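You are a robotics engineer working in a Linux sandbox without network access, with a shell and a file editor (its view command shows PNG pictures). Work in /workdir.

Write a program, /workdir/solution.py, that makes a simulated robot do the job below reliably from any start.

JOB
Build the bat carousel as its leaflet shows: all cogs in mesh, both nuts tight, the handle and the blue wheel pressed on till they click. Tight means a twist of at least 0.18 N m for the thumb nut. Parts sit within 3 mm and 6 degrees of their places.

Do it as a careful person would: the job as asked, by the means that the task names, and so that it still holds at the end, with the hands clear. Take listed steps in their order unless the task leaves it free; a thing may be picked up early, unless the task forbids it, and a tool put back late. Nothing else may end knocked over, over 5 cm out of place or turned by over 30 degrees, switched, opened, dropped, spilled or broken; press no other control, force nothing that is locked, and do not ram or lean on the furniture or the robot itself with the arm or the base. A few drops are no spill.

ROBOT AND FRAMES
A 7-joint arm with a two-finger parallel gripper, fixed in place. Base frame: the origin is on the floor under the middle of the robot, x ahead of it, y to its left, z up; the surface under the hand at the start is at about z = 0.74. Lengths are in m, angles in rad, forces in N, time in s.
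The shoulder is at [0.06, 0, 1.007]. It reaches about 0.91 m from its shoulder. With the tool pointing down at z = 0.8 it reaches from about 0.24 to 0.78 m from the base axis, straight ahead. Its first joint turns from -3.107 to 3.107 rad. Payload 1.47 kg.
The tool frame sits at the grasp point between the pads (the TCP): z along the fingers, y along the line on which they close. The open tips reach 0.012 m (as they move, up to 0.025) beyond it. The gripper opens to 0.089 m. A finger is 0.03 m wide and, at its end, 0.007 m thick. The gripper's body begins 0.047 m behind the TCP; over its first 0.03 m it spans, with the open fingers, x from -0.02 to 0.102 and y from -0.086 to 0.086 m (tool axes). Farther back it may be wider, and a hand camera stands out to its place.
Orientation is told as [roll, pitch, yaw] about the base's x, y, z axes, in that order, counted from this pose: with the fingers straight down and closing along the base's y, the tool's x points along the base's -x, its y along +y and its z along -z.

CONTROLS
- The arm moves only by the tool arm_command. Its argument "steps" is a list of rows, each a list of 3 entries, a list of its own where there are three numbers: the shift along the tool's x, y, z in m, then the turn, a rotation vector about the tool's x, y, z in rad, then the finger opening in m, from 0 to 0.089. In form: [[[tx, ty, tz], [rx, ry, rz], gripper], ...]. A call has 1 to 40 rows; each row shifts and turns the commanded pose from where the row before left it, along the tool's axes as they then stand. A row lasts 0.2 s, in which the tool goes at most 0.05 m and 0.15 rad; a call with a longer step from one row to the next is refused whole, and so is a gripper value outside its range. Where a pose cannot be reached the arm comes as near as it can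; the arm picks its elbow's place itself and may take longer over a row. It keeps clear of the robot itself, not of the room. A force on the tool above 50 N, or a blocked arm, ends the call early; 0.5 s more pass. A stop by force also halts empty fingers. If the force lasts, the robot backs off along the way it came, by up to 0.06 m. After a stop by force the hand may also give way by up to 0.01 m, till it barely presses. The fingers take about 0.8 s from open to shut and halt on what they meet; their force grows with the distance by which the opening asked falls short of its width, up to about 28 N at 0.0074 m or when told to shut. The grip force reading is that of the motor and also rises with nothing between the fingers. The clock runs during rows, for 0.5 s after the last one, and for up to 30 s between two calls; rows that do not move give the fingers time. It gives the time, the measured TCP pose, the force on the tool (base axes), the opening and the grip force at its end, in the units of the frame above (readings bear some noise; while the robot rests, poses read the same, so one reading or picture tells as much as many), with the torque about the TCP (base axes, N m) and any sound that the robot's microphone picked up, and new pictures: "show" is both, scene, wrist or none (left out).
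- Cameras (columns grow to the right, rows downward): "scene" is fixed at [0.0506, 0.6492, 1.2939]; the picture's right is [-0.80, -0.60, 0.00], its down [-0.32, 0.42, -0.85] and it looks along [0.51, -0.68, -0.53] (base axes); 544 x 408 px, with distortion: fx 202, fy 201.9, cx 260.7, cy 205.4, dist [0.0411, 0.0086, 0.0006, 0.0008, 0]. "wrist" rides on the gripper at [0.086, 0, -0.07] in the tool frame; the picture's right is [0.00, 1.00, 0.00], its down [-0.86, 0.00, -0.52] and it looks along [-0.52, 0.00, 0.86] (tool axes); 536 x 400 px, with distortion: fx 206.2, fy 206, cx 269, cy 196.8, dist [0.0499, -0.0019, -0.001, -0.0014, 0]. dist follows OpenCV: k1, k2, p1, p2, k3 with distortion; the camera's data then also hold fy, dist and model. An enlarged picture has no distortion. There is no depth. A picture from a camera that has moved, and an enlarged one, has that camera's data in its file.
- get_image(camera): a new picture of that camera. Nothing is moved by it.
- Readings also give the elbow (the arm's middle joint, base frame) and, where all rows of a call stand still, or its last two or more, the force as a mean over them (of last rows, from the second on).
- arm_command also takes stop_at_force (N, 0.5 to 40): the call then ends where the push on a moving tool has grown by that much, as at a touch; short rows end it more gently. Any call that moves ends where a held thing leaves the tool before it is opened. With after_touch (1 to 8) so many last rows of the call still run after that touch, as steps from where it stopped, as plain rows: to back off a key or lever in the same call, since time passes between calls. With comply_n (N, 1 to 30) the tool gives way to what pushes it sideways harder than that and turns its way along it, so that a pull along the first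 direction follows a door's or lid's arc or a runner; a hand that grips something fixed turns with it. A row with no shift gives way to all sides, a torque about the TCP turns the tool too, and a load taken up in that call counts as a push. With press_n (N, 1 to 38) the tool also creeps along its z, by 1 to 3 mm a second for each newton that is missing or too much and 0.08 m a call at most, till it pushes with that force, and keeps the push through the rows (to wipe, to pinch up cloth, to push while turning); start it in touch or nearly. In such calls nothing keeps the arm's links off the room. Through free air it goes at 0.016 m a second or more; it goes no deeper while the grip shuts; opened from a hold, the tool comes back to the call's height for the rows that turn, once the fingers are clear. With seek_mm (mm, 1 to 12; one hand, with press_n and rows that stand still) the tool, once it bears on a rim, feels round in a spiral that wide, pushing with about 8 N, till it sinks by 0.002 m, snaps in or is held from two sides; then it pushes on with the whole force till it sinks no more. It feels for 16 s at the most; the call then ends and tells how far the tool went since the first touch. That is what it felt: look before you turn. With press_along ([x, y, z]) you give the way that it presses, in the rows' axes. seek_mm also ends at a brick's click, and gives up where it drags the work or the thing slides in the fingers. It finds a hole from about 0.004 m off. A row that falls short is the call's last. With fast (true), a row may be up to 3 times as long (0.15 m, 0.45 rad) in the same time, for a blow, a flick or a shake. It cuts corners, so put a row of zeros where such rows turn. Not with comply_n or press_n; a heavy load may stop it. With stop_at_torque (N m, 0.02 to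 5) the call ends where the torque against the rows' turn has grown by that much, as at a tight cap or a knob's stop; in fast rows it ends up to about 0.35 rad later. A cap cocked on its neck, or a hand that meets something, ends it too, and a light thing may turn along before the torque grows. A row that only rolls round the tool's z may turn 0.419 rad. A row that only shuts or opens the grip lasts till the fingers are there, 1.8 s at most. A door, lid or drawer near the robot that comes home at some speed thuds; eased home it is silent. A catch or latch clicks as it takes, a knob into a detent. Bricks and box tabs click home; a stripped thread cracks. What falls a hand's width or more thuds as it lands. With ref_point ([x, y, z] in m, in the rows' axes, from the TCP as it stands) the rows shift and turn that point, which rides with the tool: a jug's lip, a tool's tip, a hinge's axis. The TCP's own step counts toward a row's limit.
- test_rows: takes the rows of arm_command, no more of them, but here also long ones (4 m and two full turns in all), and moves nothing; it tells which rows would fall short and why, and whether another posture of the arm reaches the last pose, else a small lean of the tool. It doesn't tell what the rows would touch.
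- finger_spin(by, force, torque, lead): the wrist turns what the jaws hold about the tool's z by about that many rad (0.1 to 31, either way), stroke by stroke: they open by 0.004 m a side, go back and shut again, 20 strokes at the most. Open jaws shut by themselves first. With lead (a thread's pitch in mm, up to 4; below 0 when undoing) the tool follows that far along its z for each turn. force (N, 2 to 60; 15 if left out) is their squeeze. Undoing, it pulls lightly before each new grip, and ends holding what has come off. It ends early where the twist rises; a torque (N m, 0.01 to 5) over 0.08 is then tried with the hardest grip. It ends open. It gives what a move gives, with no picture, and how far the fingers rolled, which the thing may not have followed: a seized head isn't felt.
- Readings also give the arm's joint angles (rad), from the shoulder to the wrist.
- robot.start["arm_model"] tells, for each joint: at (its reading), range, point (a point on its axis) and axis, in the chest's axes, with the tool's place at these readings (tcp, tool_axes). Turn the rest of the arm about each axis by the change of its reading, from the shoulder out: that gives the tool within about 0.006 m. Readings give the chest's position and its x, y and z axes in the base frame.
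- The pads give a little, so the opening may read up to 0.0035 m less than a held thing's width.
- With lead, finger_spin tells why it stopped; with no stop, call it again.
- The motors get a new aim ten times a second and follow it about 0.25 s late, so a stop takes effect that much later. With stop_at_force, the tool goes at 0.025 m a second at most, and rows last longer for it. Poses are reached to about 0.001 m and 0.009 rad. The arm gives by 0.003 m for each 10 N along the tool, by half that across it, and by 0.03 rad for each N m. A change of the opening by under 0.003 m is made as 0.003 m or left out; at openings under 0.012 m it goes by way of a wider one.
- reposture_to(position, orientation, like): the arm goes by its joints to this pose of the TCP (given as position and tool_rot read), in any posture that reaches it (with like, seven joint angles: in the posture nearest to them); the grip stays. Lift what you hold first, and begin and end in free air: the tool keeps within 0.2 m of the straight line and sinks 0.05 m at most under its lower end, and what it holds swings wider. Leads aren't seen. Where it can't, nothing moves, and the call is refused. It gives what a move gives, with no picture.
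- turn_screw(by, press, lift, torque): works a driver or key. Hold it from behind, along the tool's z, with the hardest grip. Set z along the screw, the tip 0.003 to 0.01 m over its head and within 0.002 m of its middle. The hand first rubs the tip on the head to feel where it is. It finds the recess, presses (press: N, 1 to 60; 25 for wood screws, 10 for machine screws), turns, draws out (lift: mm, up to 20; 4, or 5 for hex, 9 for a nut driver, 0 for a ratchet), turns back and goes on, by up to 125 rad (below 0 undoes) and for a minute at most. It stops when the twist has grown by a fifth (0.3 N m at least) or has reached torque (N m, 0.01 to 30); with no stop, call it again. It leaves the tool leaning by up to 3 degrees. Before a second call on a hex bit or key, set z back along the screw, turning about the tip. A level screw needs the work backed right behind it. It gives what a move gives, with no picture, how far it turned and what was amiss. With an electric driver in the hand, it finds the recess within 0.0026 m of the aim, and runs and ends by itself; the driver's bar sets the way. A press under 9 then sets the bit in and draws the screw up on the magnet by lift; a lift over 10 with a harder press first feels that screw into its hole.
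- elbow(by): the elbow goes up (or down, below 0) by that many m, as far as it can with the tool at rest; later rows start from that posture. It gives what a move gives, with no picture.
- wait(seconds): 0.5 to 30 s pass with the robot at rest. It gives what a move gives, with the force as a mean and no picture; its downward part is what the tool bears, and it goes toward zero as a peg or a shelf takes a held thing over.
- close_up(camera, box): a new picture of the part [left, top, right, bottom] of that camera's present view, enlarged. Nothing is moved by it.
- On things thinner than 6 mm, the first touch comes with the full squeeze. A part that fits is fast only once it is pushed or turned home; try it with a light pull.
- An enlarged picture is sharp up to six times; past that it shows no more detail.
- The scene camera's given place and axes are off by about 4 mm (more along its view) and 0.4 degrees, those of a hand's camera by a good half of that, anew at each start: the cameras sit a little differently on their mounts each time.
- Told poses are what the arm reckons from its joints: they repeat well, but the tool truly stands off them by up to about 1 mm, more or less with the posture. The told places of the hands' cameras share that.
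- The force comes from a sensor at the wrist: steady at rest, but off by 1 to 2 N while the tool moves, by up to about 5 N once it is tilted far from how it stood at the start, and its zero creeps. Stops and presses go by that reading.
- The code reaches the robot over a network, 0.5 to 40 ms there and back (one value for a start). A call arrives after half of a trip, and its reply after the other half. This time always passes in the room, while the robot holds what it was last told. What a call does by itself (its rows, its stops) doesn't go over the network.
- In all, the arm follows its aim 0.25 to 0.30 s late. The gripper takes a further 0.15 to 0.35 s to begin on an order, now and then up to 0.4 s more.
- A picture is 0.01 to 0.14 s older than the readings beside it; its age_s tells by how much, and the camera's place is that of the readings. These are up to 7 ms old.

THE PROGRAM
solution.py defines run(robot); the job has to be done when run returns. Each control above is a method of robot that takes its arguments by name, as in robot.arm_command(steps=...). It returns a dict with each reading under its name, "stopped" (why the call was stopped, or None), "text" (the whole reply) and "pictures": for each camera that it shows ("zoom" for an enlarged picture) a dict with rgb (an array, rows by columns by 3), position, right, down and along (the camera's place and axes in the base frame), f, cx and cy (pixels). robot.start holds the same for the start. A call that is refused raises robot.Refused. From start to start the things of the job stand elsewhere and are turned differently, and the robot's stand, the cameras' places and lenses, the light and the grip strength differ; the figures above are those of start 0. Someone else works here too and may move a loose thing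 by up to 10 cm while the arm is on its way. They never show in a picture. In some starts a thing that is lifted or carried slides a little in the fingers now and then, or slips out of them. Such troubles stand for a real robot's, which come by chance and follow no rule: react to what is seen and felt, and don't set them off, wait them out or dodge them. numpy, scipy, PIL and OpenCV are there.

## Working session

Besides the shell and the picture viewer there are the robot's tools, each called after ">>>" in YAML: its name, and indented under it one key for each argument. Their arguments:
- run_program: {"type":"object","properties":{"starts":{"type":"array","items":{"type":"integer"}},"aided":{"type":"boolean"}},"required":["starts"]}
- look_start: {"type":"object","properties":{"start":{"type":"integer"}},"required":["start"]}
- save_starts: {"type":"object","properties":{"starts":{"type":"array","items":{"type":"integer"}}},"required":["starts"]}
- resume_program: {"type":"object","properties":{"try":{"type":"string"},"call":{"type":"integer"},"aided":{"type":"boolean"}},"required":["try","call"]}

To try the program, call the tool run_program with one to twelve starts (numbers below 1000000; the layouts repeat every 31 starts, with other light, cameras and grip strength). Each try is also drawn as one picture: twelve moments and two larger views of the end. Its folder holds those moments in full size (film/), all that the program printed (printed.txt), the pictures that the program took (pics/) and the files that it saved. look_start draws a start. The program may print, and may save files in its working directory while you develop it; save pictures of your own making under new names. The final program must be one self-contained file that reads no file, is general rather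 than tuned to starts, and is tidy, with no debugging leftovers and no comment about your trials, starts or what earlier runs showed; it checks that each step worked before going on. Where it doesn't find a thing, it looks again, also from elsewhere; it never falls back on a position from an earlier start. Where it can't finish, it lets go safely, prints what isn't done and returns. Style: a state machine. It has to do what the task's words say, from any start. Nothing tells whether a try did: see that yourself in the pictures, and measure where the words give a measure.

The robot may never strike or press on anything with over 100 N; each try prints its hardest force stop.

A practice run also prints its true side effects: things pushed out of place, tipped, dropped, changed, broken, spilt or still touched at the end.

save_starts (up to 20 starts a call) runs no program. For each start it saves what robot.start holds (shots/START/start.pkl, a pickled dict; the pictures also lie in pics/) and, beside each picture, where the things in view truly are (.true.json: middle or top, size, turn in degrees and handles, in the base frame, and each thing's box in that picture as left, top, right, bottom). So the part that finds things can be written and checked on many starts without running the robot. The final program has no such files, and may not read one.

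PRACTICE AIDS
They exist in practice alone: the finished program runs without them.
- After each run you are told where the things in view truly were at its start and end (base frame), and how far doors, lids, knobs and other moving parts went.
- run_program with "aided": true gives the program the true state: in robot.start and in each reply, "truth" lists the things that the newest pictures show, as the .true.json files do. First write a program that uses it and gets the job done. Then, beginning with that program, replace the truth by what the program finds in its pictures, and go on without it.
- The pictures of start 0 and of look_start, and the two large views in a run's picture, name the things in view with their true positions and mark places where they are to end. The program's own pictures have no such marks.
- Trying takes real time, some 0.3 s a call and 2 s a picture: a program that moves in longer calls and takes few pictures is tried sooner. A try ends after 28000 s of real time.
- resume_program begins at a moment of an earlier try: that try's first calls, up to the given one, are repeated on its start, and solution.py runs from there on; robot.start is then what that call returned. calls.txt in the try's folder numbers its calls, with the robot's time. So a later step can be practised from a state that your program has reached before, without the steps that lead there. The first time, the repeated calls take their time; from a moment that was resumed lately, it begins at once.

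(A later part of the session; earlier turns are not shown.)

```bash
cd /workdir && cat src/30_vision.py src/35_plan.py
```

```text
# ---------------------------------------------------------------- seeing

class View:
    """An enlarged picture of the hand camera, with the camera's corrected place."""

    def __init__(self, picture, lens, screens=()):
        axes = np.c_[picture["right"], picture["down"], picture["along"]]
        self.told = Pose(picture["position"], turn(turn_of(axes)))
        self.camera = self.told @ lens
        self.tool = self.told @ CAMERA_MOUNT.inverse()
        self.f, self.centre = picture["f"], np.array([picture["cx"], picture["cy"]])
        self.rgb = np.asarray(picture["rgb"], np.uint8)
        self.size = np.array(self.rgb.shape[1::-1])
        self.screens = list(screens)    # (mesh, pose) of things that may stand in the way
        self.slopes = self.slope_tensor(self.rgb, 1.1)

    @staticmethod
    def slope_tensor(rgb, blur):
        """Products of the gradients of brightness and of two colour differences, in units of their grain."""
        r, g, b = np.moveaxis(np.log(cv2.GaussianBlur(rgb.astype(np.float32), (0, 0), blur) + 25), 2, 0)
        tensor = np.zeros(r.shape + (3,), np.float32)
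        for channel, floor in (((r + g + b) / 3, 0.004), (r - g, 0.002), ((r + g) / 2 - b, 0.003)):
            gy, gx = np.gradient(channel)
            grain = max(floor, 1.5 * np.median(np.hypot(gx, gy)))
            tensor += np.dstack([gx * gx, gx * gy, gy * gy]) / grain ** 2
        return tensor

    def project(self, points):
        q = self.camera.local(points)
        return q[..., :2] / np.maximum(q[..., 2:], 1e-3) * self.f + self.centre

    def rays(self, pixels):
        q = (np.asarray(pixels, float) - self.centre) / self.f
        return np.concatenate([q, np.ones(q.shape[:-1] + (1,))], -1) @ self.camera.R.T

    def on_level(self, pixels, z):
        rays = self.rays(pixels)
        return self.camera.p + rays * (z - self.camera.p[2]) / np.minimum(rays[..., 2:], -1e-3)

    def pixel_size(self, point):
        return max(self.camera.local(point)[2], 0.03) / self.f

    def edges(self, mesh, pose, most=None, screened=True):
        """A thing's edge points in sight: places, pixels, normals in the picture, weights, outline flags."""
        index, outline = mesh.edges(pose.local(self.camera.p), most)
        points = pose(mesh.points[index])
        pixels = self.project(points)
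        keep = np.all((pixels > 4) & (pixels < self.size - 5), 1)
        for screen, place in self.screens if screened else ():
            keep[keep] = ~screen.hides(place.local(points[keep]), place.local(self.camera.p))
        index, outline, points, pixels = index[keep], outline[keep], points[keep], pixels[keep]
        along = self.project(points + mesh.tangents[index] @ pose.R.T * 0.1 * MM) - pixels
        seen = np.linalg.norm(along, axis=1) * self.pixel_size(pose(mesh.middle)) / (0.1 * MM)
        weights = mesh.lengths[index] / MM * np.minimum(seen, 1) * np.where(outline, 1, 0.5)
        return points, pixels, unit(along)[:, ::-1] * [1, -1], weights, outline

    def peaks(self, pixels, normals, reach):
        """The three likeliest edges across each model edge: offsets in pixels and strengths from 0 to 1."""
        steps = np.arange(-reach - 1, reach + 2, dtype=np.float32)
        spots = (pixels[:, None] + steps[:, None] * normals[:, None]).astype(np.float32)
        xx, xy, yy = np.moveaxis(cv2.remap(self.slopes, spots[..., 0], spots[..., 1], cv2.INTER_LINEAR), 2, 0)
        across = edge_strength(xx, xy, yy, normals[:, :1], normals[:, 1:])
        before, here, after = across[:, :-2], across[:, 1:-1], across[:, 2:]
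        strength = np.where((here > before) & (here >= after), saturate(here), 0)
        offset = steps[1:-1] + 0.5 * (before - after) / np.minimum(before - 2 * here + after, -1e-3)
        best = np.argsort(-strength * np.exp(-(steps[1:-1] / (1.2 * reach)) ** 2), 1)[:, :3]
        return np.take_along_axis(offset, best, 1), np.take_along_axis(strength, best, 1)


def edge_strength(xx, xy, yy, nx, ny):
    across = xx * nx * nx + 2 * xy * nx * ny + yy * ny * ny
    return np.sqrt(np.maximum(across - 3 * (xx + yy - across), 0))


def saturate(strength):
    excess = np.maximum(strength - 1.2, 0)
    return excess / (excess + 1.5)


def measure_edges(view, mesh, pose, reach):
    """For each edge point: how it moves with a shift and a turn of the thing, and the edges found near it."""
    points, pixels, normals, weights, _ = view.edges(mesh, pose)
    if len(points) == 0:
        return np.zeros((0, 3)), np.zeros((0, 3)), np.zeros((0, 3)), np.zeros((0, 3)), np.zeros(0), np.zeros(0)
    q = view.camera.local(points)
    size = q[:, 2] / view.f
    offsets, strengths = view.peaks(pixels, normals, max(3, math.ceil(reach / np.median(size))))
    ways = np.c_[normals, -np.sum(normals * q[:, :2], 1) / q[:, 2]] @ view.camera.R.T
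    return points, ways, offsets * size[:, None], strengths, weights, size


def solve_edges(jacobian, offsets, strengths, weights, size, reach, stiffness, pull):
    """The step that best brings the model's edges onto those found, held back by a prior."""
    step = np.zeros(jacobian.shape[1])
    for spread in np.geomspace(0.6, 0.25, 5) * reach:
        spread = np.maximum(spread, 0.8 * size)[:, None]
        likely = strengths * np.exp(-0.5 * ((offsets - (jacobian @ step)[:, None]) / spread) ** 2)
        total = likely.sum(1)
        target = (likely * offsets).sum(1) / (total + 1e-12)
        trust = weights * total / (total + 0.15) / (9 * spread[:, 0] ** 2)
        weighted = jacobian.T * trust
        step = np.linalg.solve(weighted @ jacobian + stiffness, weighted @ target + stiffness @ pull)
    return step


def fit(views, mesh, pose, reaches=(3, 1.5, 0.8, 0.5), slack=(10, 10, 10, 30, 30, 30), axes=np.eye(3)):
    """Refine a thing's pose on the edges in the views.

    reaches: how far to look for edges in each round, in mm. slack: how far the pose may be off,
    in mm along and degrees about the given axes.
    """
    prior, frame = pose, np.kron(np.eye(2), axes)
    stiffness = frame @ np.diag((np.array(slack) * np.repeat([MM, DEG], 3)) ** -2.0) @ frame.T
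    for reach in reaches:
        middle = pose(mesh.middle)
        points, ways, *found = map(np.concatenate, zip(*(measure_edges(v, mesh, pose, reach * MM) for v in views)))
        pull = np.r_[prior(mesh.middle) - middle, turn_of(prior.R @ pose.R.T)]
        step = solve_edges(np.c_[ways, np.cross(points - middle, ways)], *found, reach * MM, stiffness, pull)
        R = turn(step[3:]) @ pose.R
        pose = Pose(middle + step[:3] - R @ mesh.middle, R)
    return pose


def match(views, mesh, pose):
    """The share of a thing's edges that the views bear out, and their length in mm."""
    _, _, offsets, strengths, weights, size = map(
        np.concatenate, zip(*(measure_edges(view, mesh, pose, 0.5 * MM) for view in views)))
    spread = np.maximum(0.3 * MM, 1.2 * size)[:, None]
    found = (strengths * np.exp(-0.5 * (offsets / spread) ** 2)).max(1, initial=0)
    return found @ weights / (weights.sum() + 1e-9), weights.sum()


def calibrate(views, mesh, pose, lens):
    """Fit the pose of a thing seen from many sides together with the camera's error on its mount."""
    stiffness = np.diag(np.repeat([20 * MM, 10 * DEG, 4 * MM, 0.5 * DEG], 3) ** -2.0)
    for reach in (6, 5, 4, 3, 2, 1.5, 1, 0.6, 0.4):
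        blocks = []
        for view in views:
            view.camera = camera = view.told @ lens
            points, ways, *found = measure_edges(view, mesh, pose, reach * MM)
            own = np.c_[ways, np.cross(points - pose.p, ways)]
            mount = np.c_[ways @ camera.R, np.cross(points - camera.p, ways) @ camera.R]
            blocks.append([np.c_[own, -mount]] + found)
        pull = np.r_[np.zeros(6), -lens.p, -turn_of(lens.R)]
        step = solve_edges(*map(np.concatenate, zip(*blocks)), reach * MM, stiffness, pull)
        pose = Pose(pose.p + step[:3], turn(step[3:6]) @ pose.R)
        lens = lens @ Pose(step[6:9], turn(step[9:]))
    for view in views:
        view.camera = view.told @ lens
    return pose, lens


class EdgeMaps:
    """A view's edges on a coarse grid, by direction, for trying a thing in many places at once."""

    def __init__(self, view, point, cell, reach):
        self.view, self.span = view, math.ceil(reach / cell)
        self.scale = min(1.0, view.pixel_size(point) / cell)
        small = cv2.resize(view.rgb, None, fx=self.scale, fy=self.scale, interpolation=cv2.INTER_AREA)
        xx, xy, yy = np.moveaxis(View.slope_tensor(small, 0.7), 2, 0)
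        maps = []
        for a in np.arange(8) * math.pi / 8:
            found = saturate(edge_strength(xx, xy, yy, math.cos(a), math.sin(a)) / 2)
            found = cv2.GaussianBlur(cv2.dilate(found, np.ones((2, 2))), (0, 0), 0.8)
            maps.append(np.pad(found - 0.25, self.span + 1))
        self.windows = np.lib.stride_tricks.sliding_window_view(np.array(maps), (2 * self.span + 1,) * 2, (1, 2))

    def cells(self, point, places):
        """Where in a score table the thing lands when it is moved from point to each place."""
        shift = np.round((self.view.project(places) - self.view.project(point)) * self.scale).astype(int)
        x, y = np.clip(shift + self.span, 0, 2 * self.span).T
        return y * (2 * self.span + 1) + x

    def scores(self, mesh, pose):
        _, pixels, normals, weights, _ = self.view.edges(mesh, pose, screened=False)
        x, y = np.round(pixels * self.scale).astype(int).T + 1
        way = np.round(np.arctan2(normals[:, 1], normals[:, 0]) * 8 / math.pi).astype(int) % 8
        return weights.astype(np.float32) @ self.windows[way, y, x].reshape(len(x), -1) if len(x) else 0


def search(views, mesh, attitudes, point, levels, reach=22 * MM, cell=0.9 * MM, keep=6):
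    """The likeliest poses of a thing whose middle is near point and whose foot is between two levels."""
    maps = [EdgeMaps(view, point, cell, 1.5 * reach) for view in views]
    steps = np.arange(-reach, reach + 1e-6, 1.3 * cell)
    heights = np.arange(levels[0], levels[1] + mesh.radius, 1.3 * cell)
    x, y, z = np.meshgrid(point[0] + steps, point[1] + steps, heights, indexing="ij")
    places = np.stack([x, y, z], -1)
    cells = [m.cells(point, places.reshape(-1, 3)).reshape(x.shape) for m in maps]
    found = []
    for R in attitudes:
        foot = heights + ((mesh.corners - mesh.middle) @ R[2]).min()
        layers = np.flatnonzero((foot > levels[0] - cell) & (foot < levels[1] + cell))
        pose = Pose(point - R @ mesh.middle, R)
        tables = [(m.scores(mesh, pose), c[:, :, layers]) for m, c in zip(maps, cells)]
        total = sum(table[c] if np.ndim(table) else 0.0 * c for table, c in tables)
        i, j, k = np.unravel_index(total.argmax(), total.shape)
        found.append((total[i, j, k], Pose(places[i, j, layers[k]] - R @ mesh.middle, R)))
    best = []
    for _, pose in sorted(found, key=lambda item: -item[0]):
        if len(best) < keep and all(np.linalg.norm(turn_of(pose.R @ other.R.T)) > 8 * DEG for other in best):
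            best.append(pose)
    return best


# ---------------------------------------------------------------- planning grips and ways

class Trouble(Exception):
    """Something didn't go as planned."""


# Where the pads may close on a part: the width there, the line that they touch (from z, to z, at x; in mm),
# the directions of closing that are alike (in degrees), and a price.
ROUND = np.arange(0, 360, 15)
GRIPS = {
    "orange cog": [(9.9, 22, 50, 0, ROUND, 0), (15.9, 8, 22, 0, ROUND, 0.3)],
    "purple cog": [(9.9, 22, 50, 0, ROUND, 0), (15.9, 8, 22, 0, ROUND, 0.3)],
    "white cog": [(15.9, 8, 22, 0, ROUND, 0)],
    "green cog": [(15.9, 8, 22, 0, ROUND, 0)],
    "spacer": [(17.9, 0, 25, 0, ROUND, 0)],
    "bridge": [(21.9, 0, 8, 0, (90, 270), 0)],
    "nut": [(26.9, 4.8, 13.8, 0, ROUND[1::2], 0)],
    "handle": [(17.8, 0, 14, 0, (90,), 0), (17.8, 0, 14, 0, (270,), 0),
               (38.3, 6, 14, 10.25, (0,), 1), (38.3, 6, 14, 10.25, (180,), 1)],
    "wheel": [(57.5, 23.2, 37.8, 0, ROUND + 7.5, 0)],
    "bat": [(6, 20, 32, 0, (90, 270), 0)],
}
PITCHES = np.r_[np.arange(-60, 61, 7.5), np.arange(75, 181, 15), np.arange(-165, -60, 15)]
HOVER = 45 * MM


@dataclasses.dataclass
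class Plan:
    """How a part is to be taken, and where it goes."""
    hold: Pose                          # the tool in the part's frame
    width: float
    opening: float
    place: Pose
    cost: float


@functools.cache
def holds(kind):
    """Every way of holding a part: the tool's places and axes in its frame, the widths and the prices."""
    places, axes, widths, costs = [], [], [], []
    for width, z0, z1, x, ways, price in GRIPS[kind]:
        hand, tip = Hand.at((width + 4) * MM), tip_reach(width * MM)
        line = np.linspace((x, 0, z0), (x, 0, z1), 40) * MM
        spins = turn(Z * (np.array(ways)[:, None] - ways[0]) * DEG)
        for pitch, depth, side in itertools.product(PITCHES, np.arange(-4, 30, 1.5), (-10, 0, 10)):
            R = turn(Z * (ways[0] - 90) * DEG) @ DOWN @ turn(Y * pitch * DEG)
            hold = Pose(line.mean(0) - R @ (side * MM, 0, tip - depth * MM), R)
            across, _, along = hold.local(line).T
            touch = (z1 - z0) * np.mean((np.abs(across) < 14 * MM) & (along < tip) & (along > tip - 33 * MM))
            if touch > 3.5 and clearance(hold.local(CLOUDS[kind]), hand.boxes) > 1.4 * MM:
                cost = price + 0.3 * max(0, 9 - touch) + 0.04 * max(0, 24 - touch) + 0.03 * abs(side)
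                places.append(spins @ hold.p)
                axes.append(spins @ R)
                widths += [width * MM] * len(ways)
                costs += [cost + 0.01 * abs(depth - 10)] * len(ways)
    return np.concatenate(places), np.concatenate(axes), np.array(widths), np.array(costs)


class Planner:
    def __init__(self, arm, world):
        self.arm, self.world, self.kinematics = arm, world, arm.kinematics

    def awkwardness(self, places, axes):
        """A price for each of many tool poses; infinite for those that are plainly out of reach."""
        out = unit((places - self.kinematics.shoulder) * [1, 1, 0])
        lean = np.arccos(np.clip(-axes[:, 2, 2], -1, 1)) / DEG
        outward = np.sum(axes[:, :, 2] * out, 1)
        flat = axes[:, :2, 0] + axes[:, 1::-1, 1] * [-1, 1]
        twist = np.arccos(np.clip(np.sum(unit(flat) * out[:, :2], 1), -1, 1))
        wrist = np.linalg.norm(places - 0.247 * axes[:, :, 2] - self.kinematics.shoulder, axis=1)
        cost = 0.015 * lean + 0.0004 * lean ** 2 + 0.1 * twist + 0.5 * np.maximum(0, -outward)
        return np.where((lean < 62) & (twist < 2.8) & (wrist < 0.725), cost, np.inf)

    def reaches(self, poses):
        """Whether the arm gets through the poses, clear of its limits, its own body and a straight wrist."""
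        joints = None
        for pose in poses:
            joints = self.kinematics.solve(pose, joints)
            if joints is None or abs(joints[6]) > 2.75 or joints[5] < 0.3:
                return False
            hand = pose(Hand.at(WIDE_OPEN).points) - self.kinematics.shoulder
            if np.linalg.norm(hand[:, :2], axis=1).min() < 0.16:
                return False
        return True

    def suits(self, tool, openings, cloud, margin, rise):
        """Whether the hand can work at a pose with these openings, and rise from there."""
        return (all(self.world.is_free(tool, Hand.at(opening), cloud, margin) for opening in openings)
                and self.reaches([tool, tool.shifted(Z * rise)]))

    def transfer(self, thing, places, margin, most_lean, rise=HOVER):
        """The best plan that takes a thing to one of the places, given with their prices, or None."""
        offsets, axes, widths, costs = holds(thing.kind)
        cloud = self.world.cloud(without=thing)
        places_p = np.array([place.p for place, _ in places])
        places_R = np.array([place.R for place, _ in places])
        prices = np.array([price for _, price in places])
        leans = np.arccos(np.clip(-places_R[:, 2] @ axes[:, :, 2].T, -1, 1)).min(0) / DEG
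        tools_p, tools_R = thing.pose(offsets), thing.pose.R @ axes
        tips = tools_p[:, 2] + tools_R[:, 2, 2] * [tip_reach(w) for w in widths] - 0.016 * np.abs(tools_R[:, 2, 0])
        costs = costs + self.awkwardness(tools_p, tools_R) + 0.02 * leans + 0.0004 * leans ** 2
        costs[(leans > most_lean) | (tips < self.world.level(TABLE_TOP + 1))] = np.inf
        verdicts = {}

        def suits(tool, *openings, margin, rise):
            key = (*np.round(tool.p / MM), *np.round(tool.R.ravel() * 8), *openings)
            if key not in verdicts:
                verdicts[key] = self.suits(tool, openings, cloud, margin, rise)
            return verdicts[key]

        for index in np.argsort(costs):
            if costs[index] == np.inf or len(verdicts) > 2500:
                break
            hold, width = Pose(offsets[index], axes[index]), widths[index]
            opening = width + 2 * margin + 4 * MM
            if not suits(thing.pose @ hold, width, opening, margin=margin, rise=HOVER + 10 * MM):
                continue
            extra = prices + self.awkwardness(places_p + places_R @ hold.p, places_R @ hold.R)
            for k in np.argsort(extra)[:np.isfinite(extra).sum()]:
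                if suits(places[k][0] @ hold, width, width + 6 * MM, margin=1.5 * MM, rise=rise):
                    return Plan(hold, width, opening, places[k][0], costs[index] + extra[k])
        return None

    def best_transfer(self, thing, places, most_lean, **options):
        """Weigh plans with more room round the fingers against plainer ones with less."""
        best = None
        for margin, price in ((5 * MM, 0), (2.5 * MM, 0.5), (1.2 * MM, 1.5)):
            plan = self.transfer(thing, places, margin, most_lean, **options)
            if plan and (best is None or plan.cost + price < best.cost):
                best = dataclasses.replace(plan, cost=plan.cost + price)
            if best and best.cost < 1.5 + price:
                break
        return best

    def free_spots(self, thing):
        """Level spots with room for the hand, where a part can be set down to be taken anew; the best first."""
        tree = cKDTree(np.concatenate([self.world.cloud(without=thing), self.world.site(PLINTH.points)])[:, :2])
        spots = []
        for x, y in itertools.product(range(-280, 281, 20), (-165, -145, -125, -30, -10, 10, 30, 50, 70)):
            point = self.world.site(np.array([x, y, 0]) * MM)
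            point[2] = self.world.floor(point)
            room = tree.query(point[:2])[0] - thing.mesh.radius
            reach = math.dist(point[:2], self.kinematics.shoulder[:2])
            if room > 25 * MM and point[2] < self.world.level(-1):
                cost = 30 * max(0, 0.075 - room) + 5 * abs(reach - 0.52) + math.dist(point, thing.middle)
                spots.append((cost, point))
        chosen = []
        for _, point in sorted(spots, key=lambda spot: spot[0]):
            if all(math.dist(point, other) > 0.08 for other in chosen):
                chosen.append(point)
        return chosen[:3]

    def way(self, goal, opening, held=None, load=None):
        """Poses that lead to a goal: up, across above everything, and down."""
        def raised(pose, level):
            out = (pose.p - self.kinematics.shoulder) * [1, 1, 0]
            rise = max(0, level - pose.p[2])
            return pose.shifted(Z * rise - unit(out) * (0.35 * rise if np.linalg.norm(out) > 0.64 else 0))

        start, hand, cloud = self.arm.aim, Hand.at(opening), self.world.cloud(without=held)
        for level in np.arange(min(start.p[2], goal.p[2]), 1.1, 0.015):
            up, over = raised(start, level), raised(goal, level)
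            across = self.arm.between(up, over)
            ends = [self.arm.between(a, b, 0.03) if math.dist(a.p, b.p) > MM else []
                    for a, b in ((start, up), (over, goal))]
            if (all(self.world.is_free(pose, hand, cloud, 18 * MM, load) for pose in [up] + across)
                    and self.reaches((ends[0] + across + ends[1])[1:])):
                return ends[0] + across + ends[1]
        raise Trouble("no free way for the arm")
```

```bash
cd /workdir && cat src/40_eye.py src/50_scout.py
```

```text
# ---------------------------------------------------------------- finding things

# Each part's colours, as ranges of the log ratios red/green and green/blue and of log brightness,
# all less those of the board; the area in mm² that it shows from above; its middle's height in mm.
GREY = [(-0.36, -0.15, -0.55, -0.21, -0.5, 9)]
YELLOW = [(-0.4, 0.2, 0.27, 9, -1.2, 9), (-0.4, -0.16, -0.06, 9, 0, 9)]
BLACK = [(-0.5, 0.3, -0.6, 0.4, -9, -0.7)]
LOOKS = {
    "orange cog": ([(0.24, 9, 0, 9, -2, 9)], 1900, 10), "white cog": (GREY, 750, 10),
    "green cog": ([(-9, -0.5, -0.02, 9, -2, 9)], 1400, 8), "purple cog": ([(-0.15, 9, -9, -0.6, -2, 9)], 1200, 12),
    "spacer": (GREY, 260, 20), "bridge": (BLACK + [(-0.4, -0.12, -0.6, -0.2, -9, 0.2)], 5500, 12),
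    "nut": (YELLOW, 620, 10), "handle": (YELLOW, 700, 9),
    "wheel": ([(-9, -0.2, -9, -0.6, -2, 9)], 2700, 30), "bat": (BLACK, 330, 25),
}


def tints(rgb):
    r, g, b = np.moveaxis(np.log(cv2.GaussianBlur(rgb.astype(np.float32), (0, 0), 0.8) + 8), 2, 0)
    return np.dstack([r - g, g - b, g])


def tinted(picture, ranges):
    """The mask of a picture of tints that lies in any of the ranges."""
    masks = [cv2.inRange(picture, bounds[::2], bounds[1::2]) for bounds in np.array(ranges, float)]
    return np.maximum.reduce(masks)


def sample(view, picture, points):
    """Which points a view shows, and the picture's values there."""
    pixels = np.round(view.project(points)).astype(int)
    shown = np.all((pixels >= 0) & (pixels < view.size), -1)
    return shown, picture[pixels[shown, 1], pixels[shown, 0]]


def evidence(views, mesh, pose):
    share, length = match(views, mesh, pose)
    return (share - 0.25) * length


def best_fit(views, mesh, starts, *settings):
    """Fit from several first guesses, and keep the pose that explains most edges."""
    return max((fit(views, mesh, start, *settings) for start in starts), key=lambda p: evidence(views, mesh, p))


def levelled(views, mesh, pose):
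    """The same pose set level, if it is nearly so and the views allow it."""
    up = pose.R[:, np.abs(pose.R[2]).argmax()]
    R = swing(up * np.sign(up[2]), Z) @ pose.R
    if np.linalg.norm(turn_of(R @ pose.R.T)) > 14 * DEG:
        return pose
    level = fit(views, mesh, Pose(pose(mesh.middle) - R @ mesh.middle, R), (2, 1, 0.5), (5, 5, 5, 0.02, 0.02, 10))
    return level if evidence(views, mesh, level) > 0.88 * evidence(views, mesh, pose) else pose


@functools.cache
def attitudes(kind, most_tilt):
    """The ways that a part may lie, tilted by up to so many degrees."""
    spin, step = (1.5, 90) if kind == "bridge" else (20, 20) if PERIODS[kind] > 40 else (14, 15)
    spins = np.linspace(0, PERIODS[kind], round(PERIODS[kind] / spin) if kind != "nut" else 1, endpoint=False)
    found = []
    for tilt in np.linspace(0, 180, 2 * round(90 / step) + 1):
        count = max(1, round(360 * math.sin(tilt * DEG) / step))
        for way in np.arange(count) * 2 * math.pi / count if tilt <= most_tilt else ():
            lean = turn(np.array([math.cos(way), math.sin(way), 0]) * tilt * DEG)
            found += [lean @ turn(Z * a * DEG) for a in spins]
    return found


class Survey:
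    """Pictures of a stretch of the table from above."""

    def __init__(self, views):
        self.views = views
        self.tints = [tints(view.rgb) for view in views]

    def plinth_guesses(self, level):
        """Poses of the reddish patches of about the plinth's size, the likeliest first."""
        cell = 2.5 * MM
        x, y = np.meshgrid(np.arange(0.2, 0.95, cell), np.arange(-0.6, 0.7, cell), indexing="ij")
        grid = np.stack([x, y, np.full(x.shape, level)], -1)
        total, count = np.zeros(grid.shape), np.zeros(x.shape)
        for view, picture in zip(self.views, self.tints):
            shown, values = sample(view, picture, grid)
            total[shown] += values
            count[shown] += 1
        colour = total / np.maximum(count, 1)[..., None]
        redness = colour[..., 0] - 0.85 * colour[..., 1]
        wood = np.median(redness[(count > 0) & (colour[..., 0] > 0)])
        mask = ((count > 0) & (redness > wood + 0.09)).astype(np.uint8)
        mask = cv2.morphologyEx(cv2.morphologyEx(mask, cv2.MORPH_CLOSE, np.ones((5, 5))), cv2.MORPH_OPEN, np.ones((13, 13)))
        guesses = []
        for contour in cv2.findContours(mask, cv2.RETR_EXTERNAL, cv2.CHAIN_APPROX_SIMPLE)[0]:
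            corners = cv2.boxPoints(cv2.minAreaRect(contour))[:, ::-1] * cell + grid[0, 0, :2]
            short, long = sorted(np.diff(corners[:3], axis=0), key=np.linalg.norm)
            misfit = abs(np.linalg.norm(long) - 0.25) + abs(np.linalg.norm(short) - 0.1)
            heading = math.atan2(long[1], long[0]) + (math.pi if long[1] > 0 else 0)
            guesses.append((misfit, Pose(np.r_[corners.mean(0), level], turn(Z * heading))))
        return [pose for misfit, pose in sorted(guesses, key=lambda item: item[0]) if misfit < 0.08]

    def board_tint(self, site):
        x, y = np.meshgrid(np.arange(-320, 320, 10), np.arange(-70, 220, 10))
        points = site(np.stack([x, y, np.full(x.shape, BOARD_TOP)], -1) * MM)
        values = [sample(view, picture, points)[1] for view, picture in zip(self.views, self.tints)]
        return np.median(np.concatenate(values), 0)

    def leaflet(self, site):
        starts = [site @ Pose(np.array([x, y, TABLE_TOP]) * MM, turn(X * LEAFLET_LEAN))
                  for x in (-40, -15, 15, 40) for y in (245, 260, 275, 290)]
        views = [view for view in self.views if len(view.edges(LEAFLET, starts[5])[0]) > 20]
        return best_fit(views, LEAFLET, starts, (12, 8, 5, 3, 2), (40, 40, 0.1, 0.05, 0.05, 4))

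    def clutter(self, world, board):
        """Points on large pale things, such as a cloth, beside the board."""
        points = []
        for view, picture in zip(self.views, self.tints):
            mask = cv2.morphologyEx(tinted(picture - board, GREY), cv2.MORPH_CLOSE, np.ones((15, 15)))
            mask = cv2.morphologyEx(mask, cv2.MORPH_OPEN, np.ones((55, 55)))
            points.append(view.on_level(np.argwhere(mask[::8, ::8])[:, ::-1] * 8, world.level(TABLE_TOP + 25)))
        x, y, _ = world.site.local(np.concatenate(points)).T
        cells = np.unique(np.round(np.c_[x, y][(np.abs(x) > 0.335) & (np.abs(x) < 0.55) & (y < 0.2)] * 100), axis=0)
        return world.site(np.concatenate([np.c_[cells * 10, np.full(len(cells), TABLE_TOP + height)]
                                          for height in (15, 35, 55)]) * MM)

    def sightings(self, kind, world, board):
        """Where patches of a part's colour and size lie on their own, the likeliest first."""
        ranges, area, height = LOOKS[kind]
        level, spots = world.level(BOARD_TOP - 3 + height), []
        for view, picture in zip(self.views, self.tints):
            mask = cv2.morphologyEx(tinted(picture - board, ranges), cv2.MORPH_CLOSE, np.ones((5, 5)))
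            mask = cv2.morphologyEx(mask, cv2.MORPH_OPEN, np.ones((3, 3)))
            _, _, stats, centres = cv2.connectedComponentsWithStats(mask)
            for (x, y, w, h, pixels), centre in zip(stats[1:], centres[1:]):
                point, ray = view.on_level(centre, level), unit(view.rays(centre))
                seen = pixels * (view.pixel_size(point) / MM) ** 2 * (ray @ view.camera.axis)
                around = np.count_nonzero(mask[max(0, y - 20):y + h + 20, max(0, x - 20):x + w + 20])
                cut = min(x, y) == 0 or x + w == view.size[0] or y + h == view.size[1]
                score = min(seen / area, area / seen) * pixels / around * (0.6 if cut else 1)
                if score > 0.06 and not world.is_scenery(view.camera.p, point):
                    spots.append((score, point))
        found = []
        while spots:
            middle = max(spots, key=lambda spot: spot[0])[1]
            group = [spot for spot in spots if math.dist(spot[1], middle) < 0.022]
            spots = [spot for spot in spots if math.dist(spot[1], middle) >= 0.022]
            scores = np.array([score for score, _ in group])
            found.append((scores.max() + 0.1 * scores.sum(), scores @ [point for _, point in group] / scores.sum()))
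        return sorted(found, key=lambda item: -item[0])


class Eye:
    """Takes enlarged pictures with the hand camera."""

    def __init__(self, arm):
        picture = arm.robot.start["pictures"]["wrist"]
        self.arm, self.lens = arm, Pose()
        self.f, self.centre = picture["f"], np.array([picture["cx"], picture["cy"]])
        self.size, self.bulge = np.array(picture["rgb"].shape[1::-1]), picture["dist"][0]

    def frame(self, box, screens=()):
        picture = self.arm.robot.close_up(camera="wrist", box=[int(side) for side in box])["pictures"]["zoom"]
        view = View(picture, self.lens, screens)
        view.screens.append((Hand.at(self.arm.gap).screen, view.tool))
        self.arm.stands_at(view.tool)
        return view

    def look(self, point, radius, screens=()):
        """A picture of all that lies within a radius of a point."""
        q = (self.arm.pose @ CAMERA_MOUNT @ self.lens).local(point)
        depth = max(q[2], 0.03)
        spot = q[:2] / depth
        middle = spot * (1 + self.bulge * spot @ spot) * self.f + self.centre
        half = np.clip(radius * self.f / depth * math.sqrt(1 + spot @ spot), 34, self.size[1] / 2 - 2)
        half = half * self.size / self.size[1]
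        middle = np.clip(middle, half, self.size - half)
        return self.frame(np.r_[middle - half, middle + half], screens)

    def strip(self):
        """Two pictures that together show what lies ahead of the fingers."""
        width, height = self.size
        return [self.frame((left * width, 0.01 * height, (left + 0.5) * width, 0.51 * height))
                for left in (0.055, 0.445)]


class Scout:
    """Moves the hand about to find the plinth and the parts."""

    def __init__(self, arm):
        self.arm, self.eye = arm, Eye(arm)
        self.world = self.planner = self.board = None

    def travel(self, goal, opening=WIDE_OPEN, held=None, load=None):
        """Go to a pose in free air; with nothing held, the fingers take the opening on the way."""
        widest = self.arm.gap if held else max(opening, self.arm.gap)
        if not self.arm.glide(self.planner.way(goal, widest, held, load), None if held else opening):
            raise Trouble("the arm was stopped on its way")
        if abs(self.arm.joints[2]) > 0.6:
            self.arm.call("elbow", by=0.1)

    def station(self, bearing, reach, height, side):
        """A pose from which the camera looks down and to the side."""
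        place = self.arm.kinematics.shoulder[:2] + reach * np.array([math.cos(bearing), math.sin(bearing)])
        return Pose(np.r_[place, height], tool_axes(bearing + side * math.pi / 2))

    def sweep(self, side, reach=0.52):
        """Pictures of the whole table from high above."""
        stations = [self.station(b * DEG + (1 - side) * 0.08, reach, 1.05, side) for b in range(-55, 66, 20)]
        if math.dist(self.arm.aim.p, stations[0].p) > math.dist(self.arm.aim.p, stations[-1].p):
            stations.reverse()
        if self.world is None:
            self.arm.reposture(stations[len(stations) // 2])
        else:
            self.travel(stations[0])
        views = []
        for station in stations:
            self.arm.glide(self.arm.between(self.arm.aim, station), WIDE_OPEN)
            views += self.eye.strip()
        return Survey(views)

    def find_site(self, survey):
        """Find the plinth, and from it the camera's error on its mount and the rest of the fixed things."""
        for guess in survey.plinth_guesses(0.74 - TABLE_TOP * MM):
            starts = [guess.shifted(np.array([x, y, 0]) * MM) for x in (-5, 5) for y in (-5, 5)]
            site = best_fit(survey.views, PLINTH, starts, (8, 5, 3, 2), (20, 20, 1, 0.1, 0.1, 5))
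            if match(survey.views, PLINTH, site)[0] > 0.15 and self.calibrate(site):
                break
        else:
            return False
        for view in survey.views:
            view.camera = view.told @ self.eye.lens
        self.board = survey.board_tint(site)
        self.world.leaflet = survey.leaflet(self.world.site)
        self.world.clutter = survey.clutter(self.world, self.board)
        return True

    def calibrate(self, site):
        """Look at the plinth from all sides."""
        views = []
        for heading, lean in ((90, X * 17), (90, -Y * 28), (180, -Y * 28), (180, Y * 17), (270, Y * 23), (270, -X * 17)):
            R = tool_axes(heading * DEG, lean * DEG)
            self.arm.glide(self.arm.between(self.arm.aim, Pose(site.p + Z * 0.04 - R @ (0.02, 0, 0.115), R)))
            views += [self.eye.look(site((x, 0, 0.015)), 0.055) for x in (-0.07, 0.07)]
        site, lens = calibrate(views, PLINTH, site, self.eye.lens)
        if match(views, PLINTH, site)[0] < 0.3:
            self.arm.glide(self.arm.between(self.arm.aim, self.station(0, 0.5, 1.05, 1)))
            return False
        self.eye.lens, self.world = lens, World(Pose(site.p, turn(Z * site.heading)))
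        self.planner = Planner(self.arm, self.world)
        return True

    def vantage(self, point, ray, distance):
        """An easy pose from which the camera sees a point along a ray, clear of the fingers."""
        sight = CAMERA_MOUNT.R @ turn(X * 9 * DEG) @ Z
        axes = turn(ray * ROUND[:, None] * DEG) @ swing(sight, ray)
        places = point - ray * distance - axes @ CAMERA_MOUNT.p
        poses = [Pose(*pose) for pose in zip(places, axes)]
        costs = self.planner.awkwardness(places, axes) + [0.25 * turned(self.arm.aim, pose) for pose in poses]
        cloud, hand = self.world.cloud(), Hand.at(WIDE_OPEN)
        for k in np.argsort(costs):
            if self.world.is_free(poses[k], hand, cloud, 20 * MM) and self.planner.reaches([poses[k]]):
                return poses[k]
        return None

    def look_from(self, point, slant, radius, without=None, distance=0.25):
        """A picture of a spot from above, aslant to the side by so many degrees."""
        bearing = self.arm.kinematics.bearing(point)
        outward = np.clip((math.dist(point[:2], self.arm.kinematics.shoulder[:2]) - 0.55) * 1.6, -0.15, 0.45)
        for more, farther in itertools.product((0, 0.2, 0.4), (0, 0.05, 0.1)):
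            ray = turn(Z * bearing) @ unit(np.array([math.tan(outward + more), math.tan(slant * DEG), -1]))
            pose = self.vantage(point, ray, distance + farther)
            if pose:
                self.travel(pose)
                return self.eye.look(point, radius, self.world.screens(without))
        raise Trouble("no place to look from")

    def identify(self, point, kinds, side):
        """The part of one of these kinds that lies near a point, or None."""
        radius = max(MESHES[kind].radius for kind in kinds)
        views = [self.look_from(point, slant * side, radius + 25 * MM) for slant in (-8, 34)]
        cloud = self.world.cloud()
        near = cloud[np.linalg.norm((cloud - point)[:, :2], axis=1) < radius + 10 * MM]
        top = near[:, 2].max(initial=max(self.world.floor(point), self.world.level(BOARD_TOP)))
        found = []
        for kind in kinds:
            ways = attitudes(kind, {"bridge": 0, "spacer": 90}.get(kind, 180))
            starts = search(views, SKETCHES[kind], ways, point, (self.world.level(TABLE_TOP), top))
            thing = Thing(kind, levelled(views, MESHES[kind], best_fit(views, MESHES[kind], starts)))
            if self.is_shown(thing, views):
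                found.append((evidence(views, thing.mesh, thing.pose), thing))
        return max(found, key=lambda item: item[0], default=(0, None))[1]

    def is_shown(self, thing, views, least=0.42):
        """Whether the views bear out a thing's edges, and show its colour there."""
        shares = []
        for view in views:
            points = thing.cloud[::3]
            mask = cv2.dilate(tinted(tints(view.rgb) - self.board, LOOKS[thing.kind][0]), np.ones((3, 3)))
            shares.append(np.sum(sample(view, mask, points)[1] > 0) / len(points))
        share, length = match(views, thing.mesh, thing.pose)
        return share > least and length > 25 and max(shares) > 0.08

    def homes(self, kind):
        """Where the board has holders for parts of a kind."""
        spots = {"bat": [(x, y, BOARD_TOP + 23) for x, y in BAT_HOLDERS], "bridge": [(0, 125, BOARD_TOP + 14)]}
        return [self.world.site(np.array(spot) * MM) for spot in spots.get(kind, ())]

    def missing(self, kind):
        return KIT.count(kind) - sum(thing.kind == kind for thing in self.world.things)

    def take_stock(self, survey, side):
        """Look closely at what the survey shows of the parts that are missing."""
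        for kind in ("bridge", "wheel", "bat", "orange cog", "purple cog", "green cog", "handle", "nut", "white cog", "spacer"):
            if not self.missing(kind):
                continue
            sightings = [point for _, point in survey.sightings(kind, self.world, self.board)]
            looks = 0
            for point in self.homes(kind) + sightings:
                if self.missing(kind) and looks < 7 and not self.world.is_taken(point):
                    looks += 1
                    kinds = [k for k in LOOKS if LOOKS[k][0] is LOOKS[kind][0] and self.missing(k)]
                    thing = self.identify(point, [kind] if LOOKS[kind][0] is BLACK else kinds, side)
                    if thing and all(math.dist(thing.middle, other.middle) > 8 * MM for other in self.world.things):
                        self.world.things.append(thing)

    def glance(self, point, side):
        """Pictures of a spot's surroundings from high above."""
        reach = np.clip(math.dist(point[:2], self.arm.kinematics.shoulder[:2]), 0.45, 0.6)
        self.travel(self.station(self.arm.kinematics.bearing(point) - side * 0.02, reach, 1.05, side))
        return Survey(self.eye.strip())

    def find_again(self, kind, near):
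        """Look for a part that isn't where it was: close by, round about, then all over the table."""
        thing = self.identify(near, [kind], 1) if not self.world.is_taken(near) else None
        if thing:
            self.world.things.append(thing)
        for side, survey in ((1, lambda: self.glance(near, 1)), (-1, lambda: self.sweep(-1)),
                             (1, lambda: self.sweep(1, 0.6))):
            if self.missing(kind):
                self.take_stock(survey(), side)
```

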